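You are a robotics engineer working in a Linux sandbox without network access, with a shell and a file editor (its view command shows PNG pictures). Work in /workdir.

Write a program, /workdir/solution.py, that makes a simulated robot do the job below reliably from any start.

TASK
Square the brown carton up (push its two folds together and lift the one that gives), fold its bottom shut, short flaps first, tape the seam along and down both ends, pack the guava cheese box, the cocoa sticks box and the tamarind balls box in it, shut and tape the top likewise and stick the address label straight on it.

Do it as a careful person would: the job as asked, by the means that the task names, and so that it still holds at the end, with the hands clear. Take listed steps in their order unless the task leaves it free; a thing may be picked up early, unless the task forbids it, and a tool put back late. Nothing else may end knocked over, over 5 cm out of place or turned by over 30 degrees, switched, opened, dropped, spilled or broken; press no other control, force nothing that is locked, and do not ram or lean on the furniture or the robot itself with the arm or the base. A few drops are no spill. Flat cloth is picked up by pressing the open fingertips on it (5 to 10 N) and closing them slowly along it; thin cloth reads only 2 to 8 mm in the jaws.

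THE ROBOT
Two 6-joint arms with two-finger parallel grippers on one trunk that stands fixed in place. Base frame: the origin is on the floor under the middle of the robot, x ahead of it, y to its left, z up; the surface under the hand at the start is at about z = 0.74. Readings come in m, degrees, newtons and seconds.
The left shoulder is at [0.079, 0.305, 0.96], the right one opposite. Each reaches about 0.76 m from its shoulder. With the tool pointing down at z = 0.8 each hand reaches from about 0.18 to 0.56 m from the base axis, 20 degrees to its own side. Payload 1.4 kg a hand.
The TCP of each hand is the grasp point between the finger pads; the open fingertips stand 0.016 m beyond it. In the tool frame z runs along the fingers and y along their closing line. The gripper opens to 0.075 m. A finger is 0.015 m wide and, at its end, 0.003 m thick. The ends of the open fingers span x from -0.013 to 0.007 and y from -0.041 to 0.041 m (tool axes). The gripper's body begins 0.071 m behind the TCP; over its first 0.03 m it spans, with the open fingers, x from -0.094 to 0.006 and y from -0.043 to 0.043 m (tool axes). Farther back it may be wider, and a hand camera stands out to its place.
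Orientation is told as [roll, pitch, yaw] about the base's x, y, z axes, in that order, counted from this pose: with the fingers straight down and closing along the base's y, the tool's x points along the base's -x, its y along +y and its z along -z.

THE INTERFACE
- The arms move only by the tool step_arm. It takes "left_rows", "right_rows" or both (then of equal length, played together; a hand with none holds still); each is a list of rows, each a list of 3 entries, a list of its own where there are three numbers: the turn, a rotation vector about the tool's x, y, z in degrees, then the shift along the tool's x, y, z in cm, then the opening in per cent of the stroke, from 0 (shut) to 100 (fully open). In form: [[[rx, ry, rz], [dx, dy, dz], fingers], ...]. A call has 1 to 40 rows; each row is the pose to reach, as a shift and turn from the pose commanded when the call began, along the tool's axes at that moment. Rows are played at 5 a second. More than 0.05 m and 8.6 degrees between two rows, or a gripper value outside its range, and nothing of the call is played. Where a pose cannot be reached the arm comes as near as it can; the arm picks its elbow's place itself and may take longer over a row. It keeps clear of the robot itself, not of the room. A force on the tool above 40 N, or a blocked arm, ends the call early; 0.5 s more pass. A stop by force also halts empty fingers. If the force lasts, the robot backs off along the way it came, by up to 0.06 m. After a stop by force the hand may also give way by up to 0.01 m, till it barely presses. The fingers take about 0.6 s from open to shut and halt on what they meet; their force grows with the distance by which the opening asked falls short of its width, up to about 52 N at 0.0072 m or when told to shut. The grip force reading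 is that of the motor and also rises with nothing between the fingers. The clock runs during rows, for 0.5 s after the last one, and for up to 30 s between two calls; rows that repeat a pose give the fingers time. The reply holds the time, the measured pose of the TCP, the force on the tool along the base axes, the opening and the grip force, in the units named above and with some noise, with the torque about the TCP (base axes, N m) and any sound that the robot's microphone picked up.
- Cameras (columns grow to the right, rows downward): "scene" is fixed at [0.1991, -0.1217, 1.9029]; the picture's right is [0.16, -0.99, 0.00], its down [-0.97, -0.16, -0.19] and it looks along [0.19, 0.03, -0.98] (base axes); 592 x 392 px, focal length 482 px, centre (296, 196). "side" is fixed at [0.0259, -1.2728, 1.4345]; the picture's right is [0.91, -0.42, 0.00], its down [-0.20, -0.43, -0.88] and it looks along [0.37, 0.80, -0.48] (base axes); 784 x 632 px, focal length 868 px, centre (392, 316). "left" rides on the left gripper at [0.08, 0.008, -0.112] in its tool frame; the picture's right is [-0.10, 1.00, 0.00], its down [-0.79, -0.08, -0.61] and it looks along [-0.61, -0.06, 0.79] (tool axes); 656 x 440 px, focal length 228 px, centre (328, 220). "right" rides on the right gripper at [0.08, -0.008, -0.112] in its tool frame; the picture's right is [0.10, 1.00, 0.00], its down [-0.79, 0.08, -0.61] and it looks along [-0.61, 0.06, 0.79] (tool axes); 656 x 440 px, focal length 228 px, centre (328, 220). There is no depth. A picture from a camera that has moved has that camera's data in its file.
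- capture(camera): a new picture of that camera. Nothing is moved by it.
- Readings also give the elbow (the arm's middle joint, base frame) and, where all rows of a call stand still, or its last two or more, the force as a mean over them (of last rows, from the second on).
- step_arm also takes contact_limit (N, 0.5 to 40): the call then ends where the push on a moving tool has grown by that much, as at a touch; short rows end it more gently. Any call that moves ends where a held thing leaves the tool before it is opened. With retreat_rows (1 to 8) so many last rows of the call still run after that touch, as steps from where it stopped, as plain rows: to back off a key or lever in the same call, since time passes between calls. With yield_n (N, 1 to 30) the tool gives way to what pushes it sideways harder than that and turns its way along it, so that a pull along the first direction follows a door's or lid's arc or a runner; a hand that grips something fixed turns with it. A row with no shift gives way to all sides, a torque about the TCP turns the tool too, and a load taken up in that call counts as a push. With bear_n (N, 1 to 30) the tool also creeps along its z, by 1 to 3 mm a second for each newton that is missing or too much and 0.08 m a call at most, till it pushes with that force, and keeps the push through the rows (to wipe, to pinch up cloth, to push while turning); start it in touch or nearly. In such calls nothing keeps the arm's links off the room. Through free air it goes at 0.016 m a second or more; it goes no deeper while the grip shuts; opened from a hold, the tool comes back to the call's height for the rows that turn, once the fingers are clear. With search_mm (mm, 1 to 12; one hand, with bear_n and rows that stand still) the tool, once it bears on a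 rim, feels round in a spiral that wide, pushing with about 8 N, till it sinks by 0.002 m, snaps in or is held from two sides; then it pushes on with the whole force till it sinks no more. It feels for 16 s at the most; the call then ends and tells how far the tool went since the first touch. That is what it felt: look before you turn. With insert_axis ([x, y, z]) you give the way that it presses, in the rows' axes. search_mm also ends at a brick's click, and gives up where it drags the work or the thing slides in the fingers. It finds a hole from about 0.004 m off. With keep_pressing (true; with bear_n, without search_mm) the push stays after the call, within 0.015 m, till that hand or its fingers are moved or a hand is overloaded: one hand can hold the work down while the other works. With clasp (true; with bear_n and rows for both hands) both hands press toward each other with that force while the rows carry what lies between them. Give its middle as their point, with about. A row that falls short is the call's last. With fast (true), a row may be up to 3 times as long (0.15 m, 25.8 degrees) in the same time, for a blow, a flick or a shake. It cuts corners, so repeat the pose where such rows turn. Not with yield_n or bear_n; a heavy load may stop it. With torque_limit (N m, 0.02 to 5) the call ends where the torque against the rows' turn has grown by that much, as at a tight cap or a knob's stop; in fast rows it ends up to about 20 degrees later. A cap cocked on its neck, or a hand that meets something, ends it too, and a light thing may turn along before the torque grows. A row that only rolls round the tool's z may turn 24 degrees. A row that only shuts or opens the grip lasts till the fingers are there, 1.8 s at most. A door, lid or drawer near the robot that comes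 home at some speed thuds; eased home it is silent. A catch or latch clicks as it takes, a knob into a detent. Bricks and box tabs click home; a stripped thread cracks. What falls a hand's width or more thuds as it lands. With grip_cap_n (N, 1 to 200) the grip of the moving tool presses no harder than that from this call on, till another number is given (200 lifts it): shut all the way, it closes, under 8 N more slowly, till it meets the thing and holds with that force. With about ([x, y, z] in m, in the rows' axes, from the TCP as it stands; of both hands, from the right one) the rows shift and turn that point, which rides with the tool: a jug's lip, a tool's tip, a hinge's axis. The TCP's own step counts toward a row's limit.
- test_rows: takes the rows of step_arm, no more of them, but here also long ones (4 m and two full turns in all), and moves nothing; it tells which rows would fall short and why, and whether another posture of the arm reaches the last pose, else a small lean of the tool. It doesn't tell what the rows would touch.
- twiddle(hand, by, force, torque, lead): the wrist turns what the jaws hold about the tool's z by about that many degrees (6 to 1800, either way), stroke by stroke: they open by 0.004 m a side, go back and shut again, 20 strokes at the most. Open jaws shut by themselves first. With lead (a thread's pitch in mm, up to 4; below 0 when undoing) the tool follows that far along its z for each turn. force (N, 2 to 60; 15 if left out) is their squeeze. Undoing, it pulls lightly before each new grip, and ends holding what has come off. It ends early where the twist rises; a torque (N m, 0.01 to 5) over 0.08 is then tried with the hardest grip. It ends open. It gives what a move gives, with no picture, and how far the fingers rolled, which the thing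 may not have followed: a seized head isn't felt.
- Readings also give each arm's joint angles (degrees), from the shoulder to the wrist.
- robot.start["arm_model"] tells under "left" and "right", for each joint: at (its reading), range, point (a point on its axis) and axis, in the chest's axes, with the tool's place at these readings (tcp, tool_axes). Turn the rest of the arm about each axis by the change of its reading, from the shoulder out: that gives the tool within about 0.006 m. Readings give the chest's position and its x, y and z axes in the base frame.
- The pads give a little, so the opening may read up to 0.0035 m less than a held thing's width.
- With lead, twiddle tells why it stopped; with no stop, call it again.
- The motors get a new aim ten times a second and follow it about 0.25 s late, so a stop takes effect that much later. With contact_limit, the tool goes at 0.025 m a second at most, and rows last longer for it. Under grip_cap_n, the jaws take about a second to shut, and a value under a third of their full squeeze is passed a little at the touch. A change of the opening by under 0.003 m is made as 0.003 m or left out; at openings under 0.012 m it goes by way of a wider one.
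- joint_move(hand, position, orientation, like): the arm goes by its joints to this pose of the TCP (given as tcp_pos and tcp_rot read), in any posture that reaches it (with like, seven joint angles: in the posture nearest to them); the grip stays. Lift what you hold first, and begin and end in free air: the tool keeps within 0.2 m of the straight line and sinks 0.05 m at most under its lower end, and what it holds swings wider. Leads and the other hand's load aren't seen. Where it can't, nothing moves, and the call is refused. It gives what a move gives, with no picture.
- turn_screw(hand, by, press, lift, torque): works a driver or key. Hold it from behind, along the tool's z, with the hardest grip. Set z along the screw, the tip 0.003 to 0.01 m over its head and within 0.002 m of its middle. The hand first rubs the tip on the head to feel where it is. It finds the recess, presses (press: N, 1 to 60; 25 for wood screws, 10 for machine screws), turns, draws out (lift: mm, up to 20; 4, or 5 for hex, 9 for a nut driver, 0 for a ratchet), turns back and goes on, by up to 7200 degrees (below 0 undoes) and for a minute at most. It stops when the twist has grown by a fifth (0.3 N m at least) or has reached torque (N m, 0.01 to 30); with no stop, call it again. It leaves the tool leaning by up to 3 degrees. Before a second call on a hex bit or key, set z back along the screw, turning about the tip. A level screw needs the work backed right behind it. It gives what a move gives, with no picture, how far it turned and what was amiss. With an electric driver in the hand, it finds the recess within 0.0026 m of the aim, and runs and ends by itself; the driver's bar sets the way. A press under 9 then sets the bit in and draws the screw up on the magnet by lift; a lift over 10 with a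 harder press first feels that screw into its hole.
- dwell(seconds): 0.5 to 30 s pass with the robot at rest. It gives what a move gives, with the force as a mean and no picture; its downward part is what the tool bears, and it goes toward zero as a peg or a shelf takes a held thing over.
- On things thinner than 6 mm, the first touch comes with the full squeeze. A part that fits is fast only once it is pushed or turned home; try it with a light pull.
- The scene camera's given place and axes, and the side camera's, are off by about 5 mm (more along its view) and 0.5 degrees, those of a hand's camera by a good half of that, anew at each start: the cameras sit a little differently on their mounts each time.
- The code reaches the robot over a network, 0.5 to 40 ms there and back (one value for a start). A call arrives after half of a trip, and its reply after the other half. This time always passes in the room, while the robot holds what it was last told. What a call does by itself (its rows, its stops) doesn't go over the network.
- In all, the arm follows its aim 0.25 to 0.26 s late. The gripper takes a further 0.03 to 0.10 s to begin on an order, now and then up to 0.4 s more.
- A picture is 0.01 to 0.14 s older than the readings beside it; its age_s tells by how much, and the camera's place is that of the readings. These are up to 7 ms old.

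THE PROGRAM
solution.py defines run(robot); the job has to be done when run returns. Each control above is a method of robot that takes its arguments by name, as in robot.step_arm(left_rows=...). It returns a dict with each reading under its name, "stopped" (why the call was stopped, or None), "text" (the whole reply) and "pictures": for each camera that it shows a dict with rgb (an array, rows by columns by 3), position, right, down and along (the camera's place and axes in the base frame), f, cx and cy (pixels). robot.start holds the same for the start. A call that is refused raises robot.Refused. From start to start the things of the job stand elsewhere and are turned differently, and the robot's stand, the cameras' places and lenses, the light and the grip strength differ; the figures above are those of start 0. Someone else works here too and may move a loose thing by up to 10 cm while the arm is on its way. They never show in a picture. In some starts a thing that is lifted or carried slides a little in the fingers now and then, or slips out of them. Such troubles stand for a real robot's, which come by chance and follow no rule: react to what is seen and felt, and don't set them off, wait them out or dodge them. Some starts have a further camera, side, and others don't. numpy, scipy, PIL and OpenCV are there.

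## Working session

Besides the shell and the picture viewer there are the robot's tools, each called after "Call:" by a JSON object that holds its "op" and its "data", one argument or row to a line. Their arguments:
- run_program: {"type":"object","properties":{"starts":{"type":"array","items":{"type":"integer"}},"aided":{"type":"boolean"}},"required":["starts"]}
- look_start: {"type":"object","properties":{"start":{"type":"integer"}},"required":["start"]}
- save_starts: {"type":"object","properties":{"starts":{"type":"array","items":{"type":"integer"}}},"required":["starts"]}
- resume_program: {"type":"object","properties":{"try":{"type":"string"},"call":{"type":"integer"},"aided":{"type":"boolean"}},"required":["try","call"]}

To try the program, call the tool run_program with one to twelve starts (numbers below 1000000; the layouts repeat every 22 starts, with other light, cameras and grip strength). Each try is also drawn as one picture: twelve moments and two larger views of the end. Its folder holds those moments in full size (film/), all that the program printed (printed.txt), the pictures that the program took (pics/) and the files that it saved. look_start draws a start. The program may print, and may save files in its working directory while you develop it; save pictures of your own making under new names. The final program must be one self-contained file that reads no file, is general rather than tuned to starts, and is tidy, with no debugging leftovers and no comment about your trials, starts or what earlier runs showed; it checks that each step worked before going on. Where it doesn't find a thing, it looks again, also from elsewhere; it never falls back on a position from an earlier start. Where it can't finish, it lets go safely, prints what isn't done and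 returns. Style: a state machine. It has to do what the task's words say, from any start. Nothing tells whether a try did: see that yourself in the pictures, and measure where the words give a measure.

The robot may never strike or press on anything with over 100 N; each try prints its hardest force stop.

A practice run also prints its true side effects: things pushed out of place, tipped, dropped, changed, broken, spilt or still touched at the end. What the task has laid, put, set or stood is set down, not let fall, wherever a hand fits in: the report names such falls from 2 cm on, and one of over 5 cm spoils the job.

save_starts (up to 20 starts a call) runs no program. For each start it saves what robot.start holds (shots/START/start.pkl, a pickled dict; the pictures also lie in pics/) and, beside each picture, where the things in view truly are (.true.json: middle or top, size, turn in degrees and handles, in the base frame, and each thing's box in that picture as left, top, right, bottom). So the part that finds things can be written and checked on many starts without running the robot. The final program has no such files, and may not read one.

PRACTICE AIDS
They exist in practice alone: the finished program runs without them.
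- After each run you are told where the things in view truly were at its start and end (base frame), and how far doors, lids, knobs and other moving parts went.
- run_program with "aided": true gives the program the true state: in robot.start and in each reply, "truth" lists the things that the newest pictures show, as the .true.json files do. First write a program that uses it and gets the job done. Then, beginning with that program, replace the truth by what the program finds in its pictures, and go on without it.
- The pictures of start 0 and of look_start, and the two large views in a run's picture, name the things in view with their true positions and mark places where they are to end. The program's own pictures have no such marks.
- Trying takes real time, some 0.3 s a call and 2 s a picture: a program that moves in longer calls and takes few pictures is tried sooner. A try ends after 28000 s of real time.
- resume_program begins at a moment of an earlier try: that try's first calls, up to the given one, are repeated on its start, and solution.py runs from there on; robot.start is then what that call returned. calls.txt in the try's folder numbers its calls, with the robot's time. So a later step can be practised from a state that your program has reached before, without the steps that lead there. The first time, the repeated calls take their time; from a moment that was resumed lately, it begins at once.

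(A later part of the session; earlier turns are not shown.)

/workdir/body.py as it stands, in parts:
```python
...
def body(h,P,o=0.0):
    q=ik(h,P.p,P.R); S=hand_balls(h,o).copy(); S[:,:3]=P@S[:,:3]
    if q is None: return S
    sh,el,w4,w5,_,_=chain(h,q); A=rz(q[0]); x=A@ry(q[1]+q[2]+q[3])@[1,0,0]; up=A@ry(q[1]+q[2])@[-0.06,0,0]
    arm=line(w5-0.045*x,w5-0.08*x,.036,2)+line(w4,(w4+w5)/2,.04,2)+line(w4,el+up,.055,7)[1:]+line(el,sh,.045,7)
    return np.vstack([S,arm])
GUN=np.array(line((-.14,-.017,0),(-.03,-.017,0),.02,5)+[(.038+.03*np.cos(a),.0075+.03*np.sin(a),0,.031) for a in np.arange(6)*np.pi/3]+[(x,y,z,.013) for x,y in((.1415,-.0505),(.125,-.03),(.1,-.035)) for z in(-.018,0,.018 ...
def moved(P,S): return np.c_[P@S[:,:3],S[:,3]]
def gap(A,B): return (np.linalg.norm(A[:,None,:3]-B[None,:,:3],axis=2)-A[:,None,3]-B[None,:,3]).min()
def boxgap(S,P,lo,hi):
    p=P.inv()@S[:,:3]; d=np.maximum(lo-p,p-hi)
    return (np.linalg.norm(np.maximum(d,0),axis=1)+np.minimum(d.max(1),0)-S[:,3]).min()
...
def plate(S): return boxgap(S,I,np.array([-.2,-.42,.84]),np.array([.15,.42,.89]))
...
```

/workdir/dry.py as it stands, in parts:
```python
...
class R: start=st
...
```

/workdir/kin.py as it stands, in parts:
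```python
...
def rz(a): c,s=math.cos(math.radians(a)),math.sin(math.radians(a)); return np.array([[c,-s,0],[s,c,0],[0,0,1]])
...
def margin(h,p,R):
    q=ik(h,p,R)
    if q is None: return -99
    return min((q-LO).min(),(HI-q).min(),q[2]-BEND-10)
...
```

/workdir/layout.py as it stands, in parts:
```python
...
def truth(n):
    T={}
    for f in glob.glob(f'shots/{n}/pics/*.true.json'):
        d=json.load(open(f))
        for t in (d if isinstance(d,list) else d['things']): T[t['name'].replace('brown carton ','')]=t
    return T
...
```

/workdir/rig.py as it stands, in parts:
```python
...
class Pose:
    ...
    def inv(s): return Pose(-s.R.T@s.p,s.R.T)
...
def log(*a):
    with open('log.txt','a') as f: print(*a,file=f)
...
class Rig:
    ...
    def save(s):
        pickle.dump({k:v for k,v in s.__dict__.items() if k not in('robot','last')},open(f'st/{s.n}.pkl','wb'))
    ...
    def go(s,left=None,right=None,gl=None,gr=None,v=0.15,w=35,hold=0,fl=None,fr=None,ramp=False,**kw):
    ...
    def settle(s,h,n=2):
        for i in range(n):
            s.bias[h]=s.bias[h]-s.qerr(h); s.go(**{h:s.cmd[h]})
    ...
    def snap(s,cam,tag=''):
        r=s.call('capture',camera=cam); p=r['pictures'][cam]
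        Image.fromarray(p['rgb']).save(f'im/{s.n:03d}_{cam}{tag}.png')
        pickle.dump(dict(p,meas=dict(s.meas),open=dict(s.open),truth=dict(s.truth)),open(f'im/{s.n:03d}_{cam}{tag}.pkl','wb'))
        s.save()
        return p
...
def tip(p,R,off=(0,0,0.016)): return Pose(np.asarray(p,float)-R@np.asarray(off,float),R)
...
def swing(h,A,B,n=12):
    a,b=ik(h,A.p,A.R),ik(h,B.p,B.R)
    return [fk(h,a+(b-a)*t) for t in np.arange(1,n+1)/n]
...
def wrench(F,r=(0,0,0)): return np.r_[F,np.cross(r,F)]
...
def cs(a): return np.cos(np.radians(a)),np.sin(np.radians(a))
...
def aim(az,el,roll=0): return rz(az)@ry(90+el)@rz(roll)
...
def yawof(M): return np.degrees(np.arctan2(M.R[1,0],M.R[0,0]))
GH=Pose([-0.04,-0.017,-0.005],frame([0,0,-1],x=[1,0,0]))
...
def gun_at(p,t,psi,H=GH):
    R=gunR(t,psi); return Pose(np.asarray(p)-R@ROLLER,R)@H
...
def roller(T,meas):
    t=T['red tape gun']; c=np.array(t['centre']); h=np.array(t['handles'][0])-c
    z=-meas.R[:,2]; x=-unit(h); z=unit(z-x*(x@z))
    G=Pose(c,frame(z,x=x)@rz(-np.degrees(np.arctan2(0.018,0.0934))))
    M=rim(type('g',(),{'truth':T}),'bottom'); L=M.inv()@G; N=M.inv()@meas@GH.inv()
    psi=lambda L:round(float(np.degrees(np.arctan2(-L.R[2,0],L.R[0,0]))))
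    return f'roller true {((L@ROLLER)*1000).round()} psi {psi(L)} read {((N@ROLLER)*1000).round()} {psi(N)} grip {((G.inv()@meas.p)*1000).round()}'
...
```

View /workdir/tmp/a.png

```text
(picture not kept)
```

```bash
cd /workdir; ls runs | tail -1; cat > exp.py <<'E'
from rig import *
def run(robot):
    g=Rig(robot,('052_start2',244))
    M=Pose([0.415,-0.132,0.912],rz(-73)); t=-M.R[:,0]
    H=Pose([-0.036,-0.019,-0.007],rz(-4)@GH.R)
    G=lambda x,z,psi:gun_at(M@[x,-0.004,z],t,psi,H)
    def step(x,z,psi,F,cam='left'):
        g.go(right=G(x,z,psi),v=0.04,fr=wrench(M.R@F,M@[x,0,z]-G(x,z,psi).p)); g.snap(cam); log(g.n,roller(g.truth,g.meas['right'])[:40],g.truth['brown carton']['centre'],g.truth['brown carton']['tilt'])
    g.go(left=swing('left',g.cmd['left'],Pose([0.5,0.25,1.0],aim(-40,30,90)))); g.go(left=swing('left',g.cmd['left'],Pose([0.52,0.0,0.88],aim(-92,30,90)))); g.snap('left')
    for x,psi in((-0.122,35),(-0.125,50),(-0.13,65),(-0.135,80),(-0.14,95)): step(x,-0.06,psi,[0,0,0])
    step(-0.17,-0.04,95,[0,0,0])
    step(-0.17,0.08,80,[0,0,0]); g.snap('side')
E
python3 -O dry.py 2
```

```text
052_start2
call 246 {'left margin': (-28.75, 9, array([-20.,  42.,  92.,  17., -55., 147.]))}
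call 248 {'arms': (-0.001, 5)}
call 250 {'arms': (-0.014, 2)}
call 252 {'arms': (0.001, 0)}
dry ok
```

```bash
cd /workdir; sed -i "s/Pose(\[0.52,0.0,0.88\],aim(-92,30,90))/Pose([0.55,0.0,0.89],aim(-88,25,55))/" exp.py; python3 -O dry.py 2
```

```text
call 248 {'arms': (0.009, 5)}
call 250 {'arms': (-0.006, 3)}
call 252 {'arms': (0.005, 0)}
dry ok
```

```bash
cd /workdir; sed -i "s/Pose(\[0.55,0.0,0.89\]/Pose([0.55,0.025,0.89]/" exp.py; python3 -O dry.py 2
```

```text
call 250 {'arms': (0.007, 2)}
dry ok
```

Call:
{"op": "resume_program", "data": {
  "try": "052_start2",
  "call": 244,
  "aided": true
}}

```text
start 2: the program ran to its end; ended at 370 s after 18 calls; force stops 0; side effects: parcel gun is still touched; picture: runs/053_start2/film.png
truly, at the start (base frame, m): brown carton middle [0.399, -0.11, 0.742], turned -3.0 degrees; guava cheese box middle [0.344, 0.06, 0.756], turned 5.0 degrees; brown carton inside top [0.397, -0.154, 0.813], turned -3.0 degrees; cocoa sticks box middle [0.426, 0.144, 0.758], turned -18.0 degrees; tamarind balls box middle [0.479, 0.315, 0.759], turned 31.0 degrees; address label middle [0.589, 0.226, 0.815], turned -120.0 degrees; brown carton left bottom flap middle [0.359, -0.19, 0.748], turned to 0.0 degrees (shut 90.0, open 0.0); brown carton left wall middle [0.364, -0.107, 0.748], turned to 2.0 degrees (shut 90.0, open 0.0); brown carton front bottom flap middle [0.394, -0.196, 0.742], turned to 0.0 degrees (shut 90.0, open 0.0); brown carton left top flap middle [0.369, -0.025, 0.748], turned to 0.0 degrees (shut 90.0, open 0.0); brown carton front top flap middle [0.405, -0.023, 0.742], turned to 0.0 degrees (shut 90.0, open 0.0); brown carton back bottom flap middle [0.534, -0.204, 0.751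], turned to 0.0 degrees (shut 90.0, open 0.0); brown carton back wall middle [0.539, -0.118, 0.751], turned to 178.0 degrees (shut 90.0, open 0.0); brown carton back top flap middle [0.544, -0.032, 0.751], turned to 0.0 degrees (shut 90.0, open 0.0); brown carton right top flap middle [0.579, -0.038, 0.744], turned to -0.0 degrees (shut 90.0, open 0.0); label feeder middle [0.622, 0.207, 0.777], turned -120.0 degrees
truly, at the end (base frame, m): brown carton middle [0.355, -0.173, 0.861], turned -72.0 degrees; guava cheese box middle [0.344, 0.06, 0.756], turned 5.0 degrees; brown carton inside top [0.423, -0.151, 0.906], turned -72.0 degrees; cocoa sticks box middle [0.426, 0.144, 0.758], turned -18.0 degrees; tamarind balls box middle [0.479, 0.315, 0.759], turned 31.0 degrees; address label middle [0.589, 0.226, 0.815], turned -120.0 degrees; red tape gun middle [0.362, 0.013, 1.145], turned -51.0 degrees; brown carton back wall middle [0.493, -0.132, 0.861], turned to 91.1 degrees (shut 90.0, open 0.0); brown carton left wall middle [0.392, -0.05, 0.861], turned to 88.9 degrees (shut 90.0, open 0.0); brown carton left bottom flap middle [0.402, -0.084, 0.908], turned to 90.0 degrees (shut 90.0, open 0.0); brown carton back bottom flap middle [0.459, -0.142, 0.912], turned to 90.3 degrees (shut 90.0, open 0.0); brown carton left top flap middle [0.391, -0.05, 0.779], turned to -0.9 degrees (shut 90.0, open 0.0); brown carton back top flap middle [0.489, -0.133, 0.775], turned to 5.5 degrees (shut 90.0, open 0.0); label feeder middle [0.622, 0.207, 0.777], turned -120.0 degrees; brown carton front bottom flap middle [0.389, -0.162, 0.912], turned to 90.3 degrees (shut 90.0, open 0.0); brown carton right bottom flap middle [0.446, -0.22, 0.908], turned to 90.0 degrees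 (shut 90.0, open 0.0)
truly, parts that move: brown carton left bottom flap turns from 90 (shut) to 0 (open) degrees: 0 at the start, 0 to 90.3 on the way, 90 at the end; brown carton left wall turns from 90 (shut) to 0 (open) degrees: 2 at the start, 2 to 88.9 on the way, 88.9 at the end; brown carton front bottom flap turns from 90 (shut) to 0 (open) degrees: 0 at the start, 0 to 90.4 on the way, 90.3 at the end; brown carton left top flap turns from 90 (shut) to 0 (open) degrees: 0 at the start, -0.9 to 0 on the way, -0.9 at the end; brown carton front top flap turns from 90 (shut) to 0 (open) degrees: 0 at the start, -0.3 to 0 on the way, -0.1 at the end; brown carton back bottom flap turns from 90 (shut) to 0 (open) degrees: 0 at the start, 0 to 90.3 on the way, 90.3 at the end; brown carton back wall turns from 90 (shut) to 0 (open) degrees: 178 at the start, 91.1 to 178 on the way, 91.1 at the end; brown carton back top flap turns from 90 (shut) to 0 (open) degrees: 0 at the start, 0 to 5.9 on the way, 5.5 at the end
```

```bash
cd /workdir; W=130 ./L 4 0.65 '*left'
```

```text
runs/053_start2
249 roller true [-130.   -0.  -63.] psi 36 r [0.346, -0.153, 0.861] 90
251 roller true [-133.    1.  -61.] psi 51 r [0.346, -0.153, 0.861] 90
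253 roller true [-140.    2.  -58.] psi 66 r [0.346, -0.153, 0.861] 90
255 roller true [-161.    6.  -51.] psi 82 r [0.35, -0.163, 0.861] 90
257 roller true [-183.   13.  -35.] psi 98 r [0.355, -0.173, 0.861] 90
   ! 258 ['heard: snap']
259 roller true [-200.    5.  -32.] psi 96 r [0.355, -0.173, 0.861] 90
261 roller true [-205.   -1.   86.] psi 82 r [0.355, -0.173, 0.861] 90
```

View /workdir/tmp/a.png

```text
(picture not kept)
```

```bash
cd /workdir; ls runs | tail -1; cat > tmp/s2.py <<'E'
import sys; sys.path.insert(0,'/workdir')
from body import *
H=Pose([-0.036,-0.019,-0.007],rz(-4)@GH.R)
def study(M,path,show=3):
    t=-M.R[:,0]; Ps=[gun_at(M@[x,0,z],t,psi,H) for x,z,psi in path]
    mr=[round(margin('right',P.p,P.R)) for P in Ps]
    if min(mr)<0: print(M.p,round(yawof(M)),'right',mr); return
    B=np.vstack([np.vstack([body('right',P,0.022),moved(P@H.inv(),GUN)]) for P in Ps])
    out=[]
    for x,y in((-0.06,0.04),(0,0.04),(0.06,0.04),(0,0),(0.06,0)):
        for az in range(-130,1,15):
            for el in range(15,91,15):
                for roll in(-90,-45,0,45,90):
                    P=tip(M@[x,y,0.004],aim(az,el,roll)); m=margin('left',P.p,P.R)
                    if m<6: continue
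                    S=body('left',P,0.0); far=np.linalg.norm(S[:,:3]-P.p,axis=1)>0.03
                    if boxgap(S[far],M,np.array([-.107,-.072,-.17]),np.array([.107,.072,0]))<-0.002: continue
                    out.append((round(float(gap(S,B)),3),x,y,az,el,roll,round(m)))
    print(M.p,round(yawof(M)),mr,'plate',round(plate(B),3),sorted(out)[::-1][:show])
if __name__=='__main__':
    path=[(-0.11,0.01,40),(-0.119,0,25),(-0.119,-0.055,25)]
    study(Pose([0.423,-0.152,0.912],rz(-72)),path)
    for z in(0.912,0.845):
      for yaw in(-90,-60,-30):
        for c in([0.42,-0.15],[0.42,-0.02]): study(Pose(c+[z],rz(yaw)),path,1)
E
time python3 tmp/s2.py
```

```text
053_start2
[ 0.423 -0.152  0.912] -72 [37, 33, 24] plate 0.025 [(-0.017, -0.06, 0.04, -100, 45, 0, 34), (-0.018, -0.06, 0.04, -85, 45, 0, 51), (-0.019, -0.06, 0.04, -25, 60, 0, 33)]
[ 0.42  -0.15   0.912] -90 [24, 22, 22] plate 0.025 [(-0.038, 0, 0, -40, 45, 0, 52)]
[ 0.42  -0.02   0.912] -90 right [18, -99, -99]
[ 0.42  -0.15   0.912] -60 [39, 29, 16] plate 0.025 [(0.004, -0.06, 0.04, -100, 30, -90, 32)]
[ 0.42  -0.02   0.912] -60 [40, 37, 33] plate 0.025 [(0.002, 0, 0.04, -85, 30, 0, 38)]
[ 0.42  -0.15   0.912] -30 right [13, 5, -2]
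[ 0.42  -0.02   0.912] -30 [33, 27, 10] plate 0.025 [(0.059, 0, 0.04, -100, 15, -90, 14)]
[ 0.42  -0.15   0.845] -90 [24, 22, 22] plate 0.025 [(-0.016, 0, 0, -25, 60, -45, 40)]
[ 0.42  -0.02   0.845] -90 right [18, -99, -99]
[ 0.42  -0.15   0.845] -60 [24, 13, 1] plate -0.015 [(0.022, -0.06, 0.04, -100, 30, -45, 34)]
[ 0.42  -0.02   0.845] -60 [35, 31, 23] plate -0.015 [(0.017, -0.06, 0.04, -100, 15, 0, 13)]
[ 0.42  -0.15   0.845] -30 right [0, -9, -47]
[ 0.42  -0.02   0.845] -30 right [22, 7, -8]
real	0m3.376s
user	0m3.425s
sys	0m0.068s
```

```bash
cd /workdir; cat > exp.py <<'E'
from rig import *
def run(robot):
    g=Rig(robot,('053_start2',262))
    M=Pose([0.4235,-0.152,0.912],rz(-72)); t=-M.R[:,0]
    H=Pose([-0.036,-0.019,-0.007],rz(-4)@GH.R)
    G=lambda x,z,psi:gun_at(M@[x,-0.004,z],t,psi,H)
    def step(x,z,psi,F,cam='scene'):
        g.go(right=G(x,z,psi),v=0.04,fr=wrench(M.R@F,M@[x,0,z]-G(x,z,psi).p)); g.snap(cam); log(g.n,roller(g.truth,g.meas['right'])[7:62],g.truth['brown carton']['centre'],g.force['right'])
    R=aim(yawof(M),35); at=lambda x,z:tip(M@[x,0,z],R)
    g.go(right=[G(0,0.08,85),G(0.096,0.04,100)])
    g.go(left=[g.cmd['left'].moved([0,0.05,0.08])]+swing('left',g.cmd['left'].moved([0,0.05,0.08]),at(-0.065,0.05)),gl=60)
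    g.go(left=at(-0.065,0.002),v=0.03,fl=wrench([0,0,-8]))
    g.go(right=G(0.096,0.03,118))
    for z in(0.014,0.010,0.006,0.002): step(0.096,z,118,[0,0,0])
    for x,psi in((0.08,128),(0.07,138),(0.06,148)): step(x,0.004+max(0,psi-132)*0.0005,psi,[0,0,-3])
    g.go(right=[G(0.06,0.05,120),G(0.16,0.04,100),G(0.15,-0.09,100)],fr=np.zeros(6))
    for z in np.arange(-0.09,0,0.0125): step(0.119,z,100,[-4,0,0])
    for a in(30,60,90): c,s=cs(a); step(0.105+0.014*c,0.014*s,100-a/4,[-4*c-1*(a<90),0,-3*s*s])
    g.go(right=[G(0.15,0.06,80),G(0.36,0.05,0)],fr=np.zeros(6)); g.snap('right')
E
python3 -O dry.py 2
```

```text
dry ok
```

Call:
{"op": "resume_program", "data": {
  "try": "053_start2",
  "call": 262,
  "aided": true
}}

```text
start 2: the program ran to its end; ended at 407 s after 43 calls; force stops 0; side effects: parcel back bottom is still touched; parcel front bottom is still touched; parcel gun is still touched; picture: runs/054_start2/film.png
truly, at the start (base frame, m): brown carton middle [0.399, -0.11, 0.742], turned -3.0 degrees; guava cheese box middle [0.344, 0.06, 0.756], turned 5.0 degrees; brown carton inside top [0.397, -0.154, 0.813], turned -3.0 degrees; cocoa sticks box middle [0.426, 0.144, 0.758], turned -18.0 degrees; tamarind balls box middle [0.479, 0.315, 0.759], turned 31.0 degrees; address label middle [0.589, 0.226, 0.815], turned -120.0 degrees; brown carton left bottom flap middle [0.359, -0.19, 0.748], turned to 0.0 degrees (shut 90.0, open 0.0); brown carton left wall middle [0.364, -0.107, 0.748], turned to 2.0 degrees (shut 90.0, open 0.0); brown carton front bottom flap middle [0.394, -0.196, 0.742], turned to 0.0 degrees (shut 90.0, open 0.0); brown carton left top flap middle [0.369, -0.025, 0.748], turned to 0.0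 degrees (shut 90.0, open 0.0); brown carton front top flap middle [0.405, -0.023, 0.742], turned to 0.0 degrees (shut 90.0, open 0.0); brown carton back bottom flap middle [0.534, -0.204, 0.751], turned to 0.0 degrees (shut 90.0, open 0.0); brown carton back wall middle [0.539, -0.118, 0.751], turned to 178.0 degrees (shut 90.0, open 0.0); brown carton back top flap middle [0.544, -0.032, 0.751], turned to 0.0 degrees (shut 90.0, open 0.0); brown carton right top flap middle [0.579, -0.038, 0.744], turned to -0.0 degrees (shut 90.0, open 0.0); label feeder middle [0.622, 0.207, 0.777], turned -120.0 degrees
truly, at the end (base frame, m): brown carton middle [0.357, -0.171, 0.861], turned -72.0 degrees; guava cheese box middle [0.344, 0.06, 0.756], turned 5.0 degrees; brown carton inside top [0.426, -0.149, 0.906], turned -72.0 degrees; cocoa sticks box middle [0.426, 0.144, 0.758], turned -18.0 degrees; tamarind balls box middle [0.479, 0.315, 0.759], turned 31.0 degrees; address label middle [0.589, 0.226, 0.815], turned -120.0 degrees; brown carton left bottom flap middle [0.404, -0.083, 0.908], turned to 90.0 degrees (shut 90.0, open 0.0); red tape gun middle [0.489, -0.357, 1.026], turned -70.0 degrees; brown carton left wall middle [0.394, -0.048, 0.861], turned to 88.9 degrees (shut 90.0, open 0.0); brown carton front bottom flap middle [0.391, -0.16, 0.912], turned to 90.3 degrees (shut 90.0, open 0.0); brown carton back bottom flap middle [0.461, -0.141, 0.912], turned to 90.3 degrees (shut 90.0, open 0.0); brown carton back wall middle [0.495, -0.13, 0.861], turned to 91.1 degrees (shut 90.0, open 0.0); brown carton right bottom flap middle [0.448, -0.218, 0.908], turned to 90.0 degrees (shut 90.0, open 0.0); brown carton left top flap middle [0.394, -0.048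, 0.779], turned to -0.9 degrees (shut 90.0, open 0.0); brown carton right wall middle [0.458, -0.252, 0.861], turned to 88.9 degrees (shut 90.0, open 0.0); brown carton front top flap middle [0.356, -0.171, 0.775], turned to -2.0 degrees (shut 90.0, open 0.0)
truly, parts that move: brown carton left bottom flap turns from 90 (shut) to 0 (open) degrees: 0 at the start, 0 to 90.3 on the way, 90 at the end; brown carton left wall turns from 90 (shut) to 0 (open) degrees: 2 at the start, 2 to 88.9 on the way, 88.9 at the end; brown carton front bottom flap turns from 90 (shut) to 0 (open) degrees: 0 at the start, 0 to 90.3 on the way, 90.3 at the end; brown carton left top flap turns from 90 (shut) to 0 (open) degrees: 0 at the start, -0.9 to 0 on the way, -0.9 at the end; brown carton front top flap turns from 90 (shut) to 0 (open) degrees: 0 at the start, -2.5 to 0 on the way, -2 at the end; brown carton back bottom flap turns from 90 (shut) to 0 (open) degrees: 0 at the start, 0 to 90.3 on the way, 90.3 at the end; brown carton back wall turns from 90 (shut) to 0 (open) degrees: 178 at the start, 91.1 to 178 on the way, 91.1 at the end; brown carton back top flap turns from 90 (shut) to 0 (open) degrees: 0 at the start, 0 to 7.8 on the way, 7.5 at the end
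```

```bash
cd /workdir; W=130 ./L 4 1 '*right'
```

```text
runs/054_start2
268 true [95.  1. 22.] psi 117 read [85. -1. 26.] 120 grip  [0.355, -0.172, 0.861] [-1.   0.5 -0.6]
270 true [95.  3. 17.] psi 117 read [86. -2. 22.] 120 grip  [0.355, -0.172, 0.861] [0.4 0.2 0.2]
272 true [95.  1. 14.] psi 117 read [85. -0. 19.] 120 grip  [0.355, -0.172, 0.861] [-0.3  0.  -2.9]
274 true [92.  5. 16.] psi 118 read [84.  1. 19.] 121 grip  [0.355, -0.173, 0.861] [-2.3  0.5 -0.6]
   ! 275 ['heard: rip']
276 true [75.  6. 15.] psi 129 read [68.  1. 20.] 132 grip  [0.355, -0.173, 0.861] [-0.1  0.5  4.6]
   ! 277 ['heard: rip, snap']
278 true [65.  6. 16.] psi 139 read [60.  0. 22.] 142 grip  [0.355, -0.172, 0.861] [-2.3  3.2  5. ]
280 true [65.  5. 20.] psi 147 read [60.  2. 27.] 150 grip  [0.358, -0.172, 0.861] [-1.7 -0.5  4.1]
283 true [121.  -1. -88.] psi 98 read [105.  -4. -88.] 102  [0.357, -0.171, 0.861] [ 5.9 -7.7 -5.2]
285 true [121.  -2. -77.] psi 98 read [105.  -5. -77.] 102  [0.357, -0.171, 0.861] [ 2.2 -4.9 -8.4]
287 true [121.  -3. -65.] psi 98 read [105.  -5. -65.] 102  [0.357, -0.171, 0.861] [ 1.1 -4.8 -8.7]
289 true [120.  -1. -51.] psi 98 read [105.  -4. -51.] 102  [0.357, -0.171, 0.862] [ 3.8 -5.3 -8.4]
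   ! 290 ['heard: rip']
291 true [120.   0. -39.] psi 98 read [104.  -3. -39.] 102  [0.357, -0.171, 0.862] [ 2.  -5.6 -9.3]
   ! 292 ['heard: rip']
293 true [121.  -1. -28.] psi 98 read [105.  -5. -27.] 102  [0.357, -0.171, 0.861] [ 1.4 -2.5 -9. ]
   ! 294 ['heard: rip']
295 true [120.  -4. -15.] psi 98 read [105.  -5. -14.] 102  [0.357, -0.171, 0.862] [ 1.3 -4.1 -7.9]
297 true [118.  -2.  -1.] psi 98 read [105.  -5.  -1.] 102  [0.357, -0.171, 0.861] [ 1.2 -5.2 -6.8]
   ! 298 ['heard: rip']
299 true [73. -6. 15.] psi 98 read [ 63. -11.  15.] 101 gri [0.357, -0.171, 0.861] [ 4.7 -2.  -1.1]
301 true [74. -4. 14.] psi 90 read [ 64. -10.  11.] 93 grip [0.357, -0.171, 0.861] [ 4.1 -1.4  0.6]
   ! 302 ['heard: rip']
303 true [95. -3. 14.] psi 78 read [84. -6.  8.] 82 grip [- [0.357, -0.171, 0.861] [2.9 0.8 2.3]
   ! 304 ['heard: snap']
```

View /workdir/tmp/a.png

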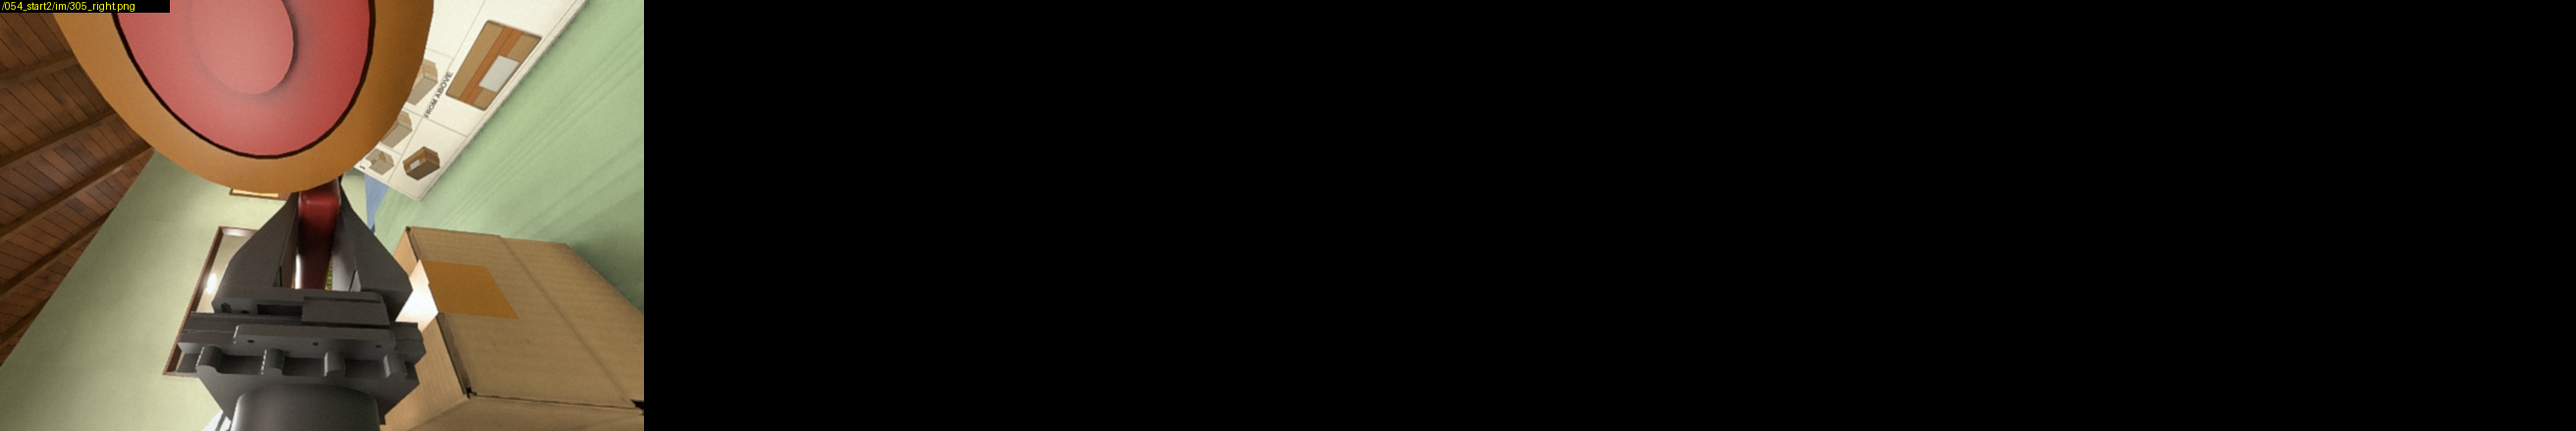

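```bash
cd /workdir; cat > exp.py <<'E'
from rig import *
def run(robot):
    g=Rig(robot,('054_start2',305))
    P=Pose([0.47,-0.47,0.769],rz(45))@GH
    g.go(right=swing('right',g.cmd['right'],P.moved([0,0,0.12]))); g.go(right=P.moved([0,0,0.002]),v=0.05); g.load['right']=None; g.go(gr=100); g.go(right=P.moved([0,0,0.15]))
    g.go(left=g.cmd['left'].moved([0,0,0.03]),fl=np.zeros(6)); g.go(left=g.cmd['left'].moved([0,0.15,0.03]))
    L=Pose([0.589,0.226,0.815],rz(-30)); R=aim(-30,18,-90)
    def lab(tag): g.snap('side'); t=g.truth['address label']; log(g.n,tag,t['centre'],t['size'],t['yaw'],t['tilt'],t['foot_top_z'],(g.meas['left']@[0,0,0.016]).round(3),g.open['left'])
    g.go(left=swing('left',g.cmd['left'],tip(L@[-0.075,0,0.06],R))+[tip(L@[-0.075,0,0.01],R)],gl=35); g.settle('left',1); g.snap('left')
    g.go(left=tip(L@[-0.031,0,0],R),v=0.04); g.snap('left'); lab('at')
    g.go(gl=0); g.snap('left'); lab('shut')
    g.go(left=tip(L@[-0.07,0,0.012],R),v=0.03); lab('pulled')
    g.go(left=tip(L@[-0.11,0,0.07],R),v=0.05); g.snap('left'); lab('lifted')
E
python3 -O dry.py 2
```

```text
dry ok
```

Call:
{"op": "resume_program", "data": {
  "try": "054_start2",
  "call": 305,
  "aided": true
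}}

```text
start 2: the program ran to its end; ended at 437 s after 20 calls; force stops 0; side effects: none; picture: runs/055_start2/film.png
truly, at the start (base frame, m): brown carton middle [0.399, -0.11, 0.742], turned -3.0 degrees; guava cheese box middle [0.344, 0.06, 0.756], turned 5.0 degrees; brown carton inside top [0.397, -0.154, 0.813], turned -3.0 degrees; cocoa sticks box middle [0.426, 0.144, 0.758], turned -18.0 degrees; tamarind balls box middle [0.479, 0.315, 0.759], turned 31.0 degrees; address label middle [0.589, 0.226, 0.815], turned -120.0 degrees; brown carton left bottom flap middle [0.359, -0.19, 0.748], turned to 0.0 degrees (shut 90.0, open 0.0); brown carton left wall middle [0.364, -0.107, 0.748], turned to 2.0 degrees (shut 90.0, open 0.0); brown carton front bottom flap middle [0.394, -0.196, 0.742], turned to 0.0 degrees (shut 90.0, open 0.0); brown carton left top flap middle [0.369, -0.025, 0.748], turned to 0.0 degrees (shut 90.0, open 0.0); brown carton front top flap middle [0.405, -0.023, 0.742], turned to 0.0 degrees (shut 90.0, open 0.0); brown carton back bottom flap middle [0.534, -0.204, 0.751], turned to 0.0 degrees (shut 90.0, open 0.0); brown carton back wall middle [0.539, -0.118, 0.751], turned to 178.0 degrees (shut 90.0, open 0.0); brown carton back top flap middle [0.544, -0.032, 0.751], turned to 0.0 degrees (shut 90.0, open 0.0); brown carton right top flap middle [0.579, -0.038, 0.744], turned to -0.0 degrees (shut 90.0, open 0.0); label feeder middle [0.622, 0.207, 0.777], turned -120.0 degrees
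truly, at the end (base frame, m): brown carton middle [0.355, -0.171, 0.861], turned -72.0 degrees; guava cheese box middle [0.344, 0.06, 0.756], turned 5.0 degrees; brown carton inside top [0.424, -0.15, 0.906], turned -72.0 degrees; cocoa sticks box middle [0.426, 0.144, 0.758], turned -18.0 degrees; tamarind balls box middle [0.479, 0.315, 0.759], turned 31.0 degrees; address label middle [0.589, 0.226, 0.815], turned -120.0 degrees; red tape gun middle [0.473, -0.472, 0.769], turned 51.0 degrees; label feeder middle [0.622, 0.207, 0.777], turned -120.0 degrees; brown carton right bottom flap middle [0.446, -0.219, 0.908], turned to 90.0 degrees (shut 90.0, open 0.0); brown carton front bottom flap middle [0.39, -0.161, 0.912], turned to 90.3 degrees (shut 90.0, open 0.0); brown carton left wall middle [0.392, -0.049, 0.861], turned to 88.9 degrees (shut 90.0, open 0.0); brown carton back bottom flap middle [0.459, -0.141, 0.912], turned to 90.3 degrees (shut 90.0, open 0.0); brown carton left top flap middle [0.392, -0.049, 0.779], turned to -0.9 degrees (shut 90.0, open 0.0); brown carton front top flap middle [0.355, -0.172, 0.775], turned to -0.8 degrees (shut 90.0, open 0.0); brown carton back wall middle [0.493, -0.13, 0.861], turned to 91.1 degrees (shut 90.0, open 0.0); brown carton left bottom flap middle [0.402, -0.083, 0.908], turned to 90.0 degrees (shut 90.0, open 0.0)
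truly, parts that move: brown carton left bottom flap turns from 90 (shut) to 0 (open) degrees: 0 at the start, 0 to 90 on the way, 90 at the end; brown carton left wall turns from 90 (shut) to 0 (open) degrees: 2 at the start, 2 to 88.9 on the way, 88.9 at the end; brown carton front bottom flap turns from 90 (shut) to 0 (open) degrees: 0 at the start, 0 to 90.3 on the way, 90.3 at the end; brown carton left top flap turns from 90 (shut) to 0 (open) degrees: 0 at the start, -0.9 to 0 on the way, -0.9 at the end; brown carton front top flap turns from 90 (shut) to 0 (open) degrees: 0 at the start, -2.5 to 0 on the way, -0.8 at the end; brown carton back bottom flap turns from 90 (shut) to 0 (open) degrees: 0 at the start, 0 to 90.3 on the way, 90.3 at the end; brown carton back wall turns from 90 (shut) to 0 (open) degrees: 178 at the start, 91.1 to 178 on the way, 91.1 at the end; brown carton back top flap turns from 90 (shut) to 0 (open) degrees: 0 at the start, 0 to 7.8 on the way, 7.5 at the end
```

```bash
cd /workdir; W=150 ./L 4 0.6 '*left'; cat > crop.py <<'E'
import sys,glob,pickle,numpy as np
from PIL import Image,ImageDraw
# crop.py glob x y z half(m) [px] : crops of the last run's pictures around a world point
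d=sorted(glob.glob('runs/*'))[-1]; P=np.array(sys.argv[2:5],float); half=float(sys.argv[5]); S=int(sys.argv[6]) if len(sys.argv)>6 else 300
ims=[]
for f in sorted(glob.glob(f'{d}/im/{sys.argv[1]}.pkl')):
    c=pickle.load(open(f,'rb')); v=P-c['position']; z=v@c['along']; u=c['cx']+c['f']*(v@c['right'])/z; w=c['cy']+c['f']*(v@c['down'])/z; r=c['f']*half/z
    im=Image.fromarray(c['rgb']).crop((u-r,w-r,u+r,w+r)).resize((S,S),Image.BICUBIC); ImageDraw.Draw(im).text((2,2),f.split('/')[-1][:-4],fill='yellow'); ims.append(im)
n=min(len(ims),max(1,1500//S)); o=Image.new('RGB',(n*S,-(-len(ims)//n)*S))
for i,im in enumerate(ims): o.paste(im,(i%n*S,i//n*S))
o.save('tmp/b.png')
E
python3 crop.py '*side' 0.55 0.25 0.84 0.11 370
```

```text
runs/055_start2
317 at [0.589, 0.226, 0.815] [0.06, 0.09, 0.0] -120.0 0 [0.814, 0.816] [0.564 0.241 0.819] 0.0261
320 shut [0.589, 0.226, 0.815] [0.06, 0.09, 0.0] -120.0 0 [0.814, 0.816] [0.565 0.242 0.819] 0.0
322 pulled [0.589, 0.226, 0.815] [0.06, 0.09, 0.0] -120.0 0 [0.814, 0.816] [0.53  0.261 0.825] 0.0
325 lifted [0.589, 0.226, 0.815] [0.06, 0.09, 0.0] -120.0 0 [0.814, 0.816] [0.496 0.283 0.886] 0.0
```

View /workdir/tmp/a.png

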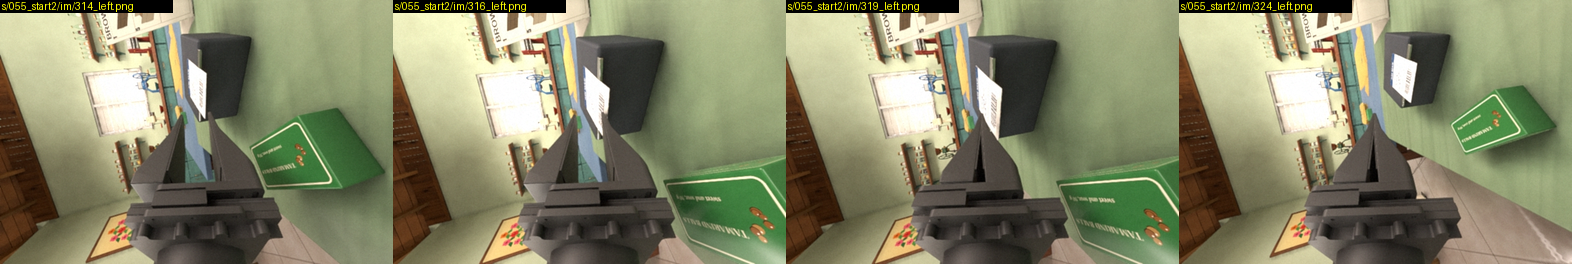

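View /workdir/tmp/b.png

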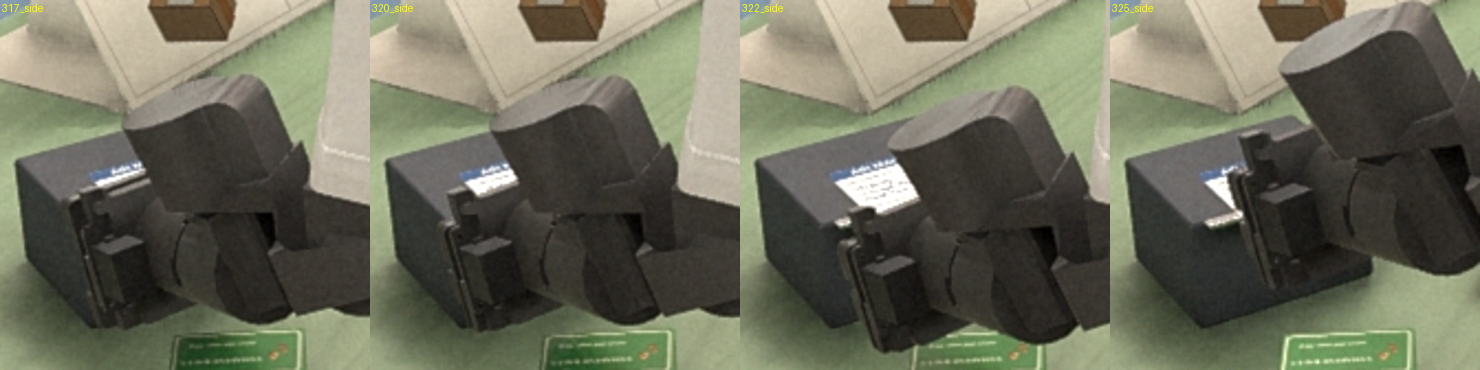

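```bash
cd /workdir; cat > exp.py <<'E'
from rig import *
def run(robot):
    g=Rig(robot,('055_start2',314))
    L=Pose([0.589,0.226,0.815-0.012],rz(-30)); R=aim(-30,18,-90)
    def lab(tag): g.snap('left'); t=g.truth['address label']; log(g.n,tag,t['centre'],t['size'],t['yaw'],t['tilt'],t['foot_top_z'],(g.meas['left']@[0,0,0.016]).round(3),g.open['left'])
    g.go(left=[tip(L@[-0.075,0,0.008],R),tip(L@[-0.027,0,0],R)],v=0.04); lab('at')
    g.go(gl=0); lab('shut')
    g.go(left=tip(L@[-0.06,0,0.018],R),v=0.03); lab('pulled')
    g.go(left=tip(L@[-0.09,0,0.09],R),v=0.05); lab('lifted'); g.snap('side')
    M=Pose([0.424,-0.15,0.914],rz(-72)); R=aim(-72,18,-90); g.bias['left']*=0
    g.go(left=swing('left',g.cmd['left'],tip(M@[-0.2,-0.035,0.05],R))+[tip(M@[-0.027,-0.035,0.05],R)]); lab('over'); g.snap('scene')
    for z in(0.03,0.015,0.005,-0.005): g.go(left=tip(M@[-0.027,-0.035,z],R),v=0.03); lab(z)
E
python3 -O dry.py 2 | grep -v ' at \| shut '
```

```text
dry ok
```

Call:
{"op": "resume_program", "data": {
  "try": "055_start2",
  "call": 314,
  "aided": true
}}

```text
start 2: the program ran to its end; ended at 446 s after 20 calls; force stops 0; side effects: parcel label is still touched; parcel back bottom is still touched; picture: runs/056_start2/film.png
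truly, at the start (base frame, m): brown carton middle [0.399, -0.11, 0.742], turned -3.0 degrees; guava cheese box middle [0.344, 0.06, 0.756], turned 5.0 degrees; brown carton inside top [0.397, -0.154, 0.813], turned -3.0 degrees; cocoa sticks box middle [0.426, 0.144, 0.758], turned -18.0 degrees; tamarind balls box middle [0.479, 0.315, 0.759], turned 31.0 degrees; address label middle [0.589, 0.226, 0.815], turned -120.0 degrees; brown carton left bottom flap middle [0.359, -0.19, 0.748], turned to 0.0 degrees (shut 90.0, open 0.0); brown carton left wall middle [0.364, -0.107, 0.748], turned to 2.0 degrees (shut 90.0, open 0.0); brown carton front bottom flap middle [0.394, -0.196, 0.742], turned to 0.0 degrees (shut 90.0, open 0.0); brown carton left top flap middle [0.369, -0.025, 0.748], turned to 0.0 degrees (shut 90.0, open 0.0); brown carton front top flap middle [0.405, -0.023, 0.742], turned to 0.0 degrees (shut 90.0, open 0.0); brown carton back bottom flap middle [0.534, -0.204, 0.751], turned to 0.0 degrees (shut 90.0, open 0.0); brown carton back wall middle [0.539, -0.118, 0.751], turned to 178.0 degrees (shut 90.0, open 0.0); brown carton back top flap middle [0.544, -0.032, 0.751], turned to 0.0 degrees (shut 90.0, open 0.0); brown carton right top flap middle [0.579, -0.038, 0.744], turned to -0.0 degrees (shut 90.0, open 0.0); label feeder middle [0.622, 0.207, 0.777], turned -120.0 degrees
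truly, at the end (base frame, m): brown carton middle [0.356, -0.172, 0.861], turned -73.0 degrees; guava cheese box middle [0.344, 0.06, 0.756], turned 5.0 degrees; brown carton inside top [0.425, -0.151, 0.906], turned -73.0 degrees; cocoa sticks box middle [0.426, 0.144, 0.758], turned -18.0 degrees; tamarind balls box middle [0.479, 0.315, 0.759], turned 31.0 degrees; address label middle [0.388, -0.163, 0.92], turned -161.0 degrees; brown carton left bottom flap middle [0.403, -0.084, 0.908], turned to 90.0 degrees (shut 90.0, open 0.0); brown carton front bottom flap middle [0.39, -0.161, 0.912], turned to 90.3 degrees (shut 90.0, open 0.0); brown carton back bottom flap middle [0.46, -0.142, 0.912], turned to 90.3 degrees (shut 90.0, open 0.0); brown carton left wall middle [0.393, -0.05, 0.861], turned to 88.9 degrees (shut 90.0, open 0.0); brown carton right bottom flap middle [0.447, -0.22, 0.908], turned to 90.0 degrees (shut 90.0, open 0.0); red tape gun middle [0.473, -0.472, 0.769], turned 51.0 degrees; brown carton front top flap middle [0.356, -0.172, 0.775], turned to -0.8 degrees (shut 90.0, open 0.0); brown carton left top flap middle [0.393, -0.049, 0.779], turned to -0.9 degrees (shut 90.0, open 0.0); brown carton back top flap middle [0.49, -0.133, 0.775], turned to 6.0 degrees (shut 90.0, open 0.0); label feeder middle [0.622, 0.207, 0.777], turned -120.0 degrees
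truly, parts that move: brown carton left bottom flap turns from 90 (shut) to 0 (open) degrees: 0 at the start, 0 to 90 on the way, 90 at the end; brown carton left wall turns from 90 (shut) to 0 (open) degrees: 2 at the start, 2 to 88.9 on the way, 88.9 at the end; brown carton front bottom flap turns from 90 (shut) to 0 (open) degrees: 0 at the start, 0 to 90.3 on the way, 90.3 at the end; brown carton left top flap turns from 90 (shut) to 0 (open) degrees: 0 at the start, -0.9 to 0 on the way, -0.9 at the end; brown carton front top flap turns from 90 (shut) to 0 (open) degrees: 0 at the start, -2 to 0 on the way, -0.8 at the end; brown carton back bottom flap turns from 90 (shut) to 0 (open) degrees: 0 at the start, 0 to 90.3 on the way, 90.3 at the end; brown carton back wall turns from 90 (shut) to 0 (open) degrees: 178 at the start, 91.1 to 178 on the way, 91.1 at the end; brown carton back top flap turns from 90 (shut) to 0 (open) degrees: 0 at the start, 0 to 7.5 on the way, 6 at the end
```

```bash
cd /workdir; W=150 ./L 4 0.6 '*'
```

```text
runs/056_start2
316 at [0.589, 0.226, 0.815] [0.06, 0.09, 0.0] -120.0 0 [0.814, 0.816] [0.567 0.239 0.806] 0.0261
318 shut [0.591, 0.226, 0.821] [0.06, 0.09, 0.0] -119.0 4 [0.815, 0.826] [0.568 0.239 0.809] 0.0
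320 pulled [0.562, 0.241, 0.827] [0.06, 0.09, 0.0] -118.0 14 [0.815, 0.838] [0.54  0.256 0.821] 0.0004
322 lifted [0.533, 0.259, 0.892] [0.06, 0.09, 0.0] -118.0 24 [0.872, 0.911] [0.513 0.273 0.894] 0.0004
325 over [0.383, -0.159, 0.958] [0.06, 0.09, 0.0] -161.0 24 [0.939, 0.977] [ 0.383 -0.133  0.965] 0.0004
328 0.03 [0.384, -0.158, 0.939] [0.06, 0.09, 0.0] -161.0 26 [0.919, 0.96] [ 0.382 -0.134  0.947] 0.0004
330 0.015 [0.385, -0.16, 0.929] [0.06, 0.09, 0.0] -161.0 19 [0.913, 0.944] [ 0.382 -0.133  0.932] 0.0004
332 0.005 [0.386, -0.161, 0.923] [0.06, 0.09, 0.0] -161.0 11 [0.913, 0.933] [ 0.382 -0.135  0.921] 0.0004
334 -0.005 [0.388, -0.163, 0.92] [0.06, 0.09, 0.0] -161.0 6 [0.913, 0.927] [ 0.384 -0.136  0.915] 0.0004
```

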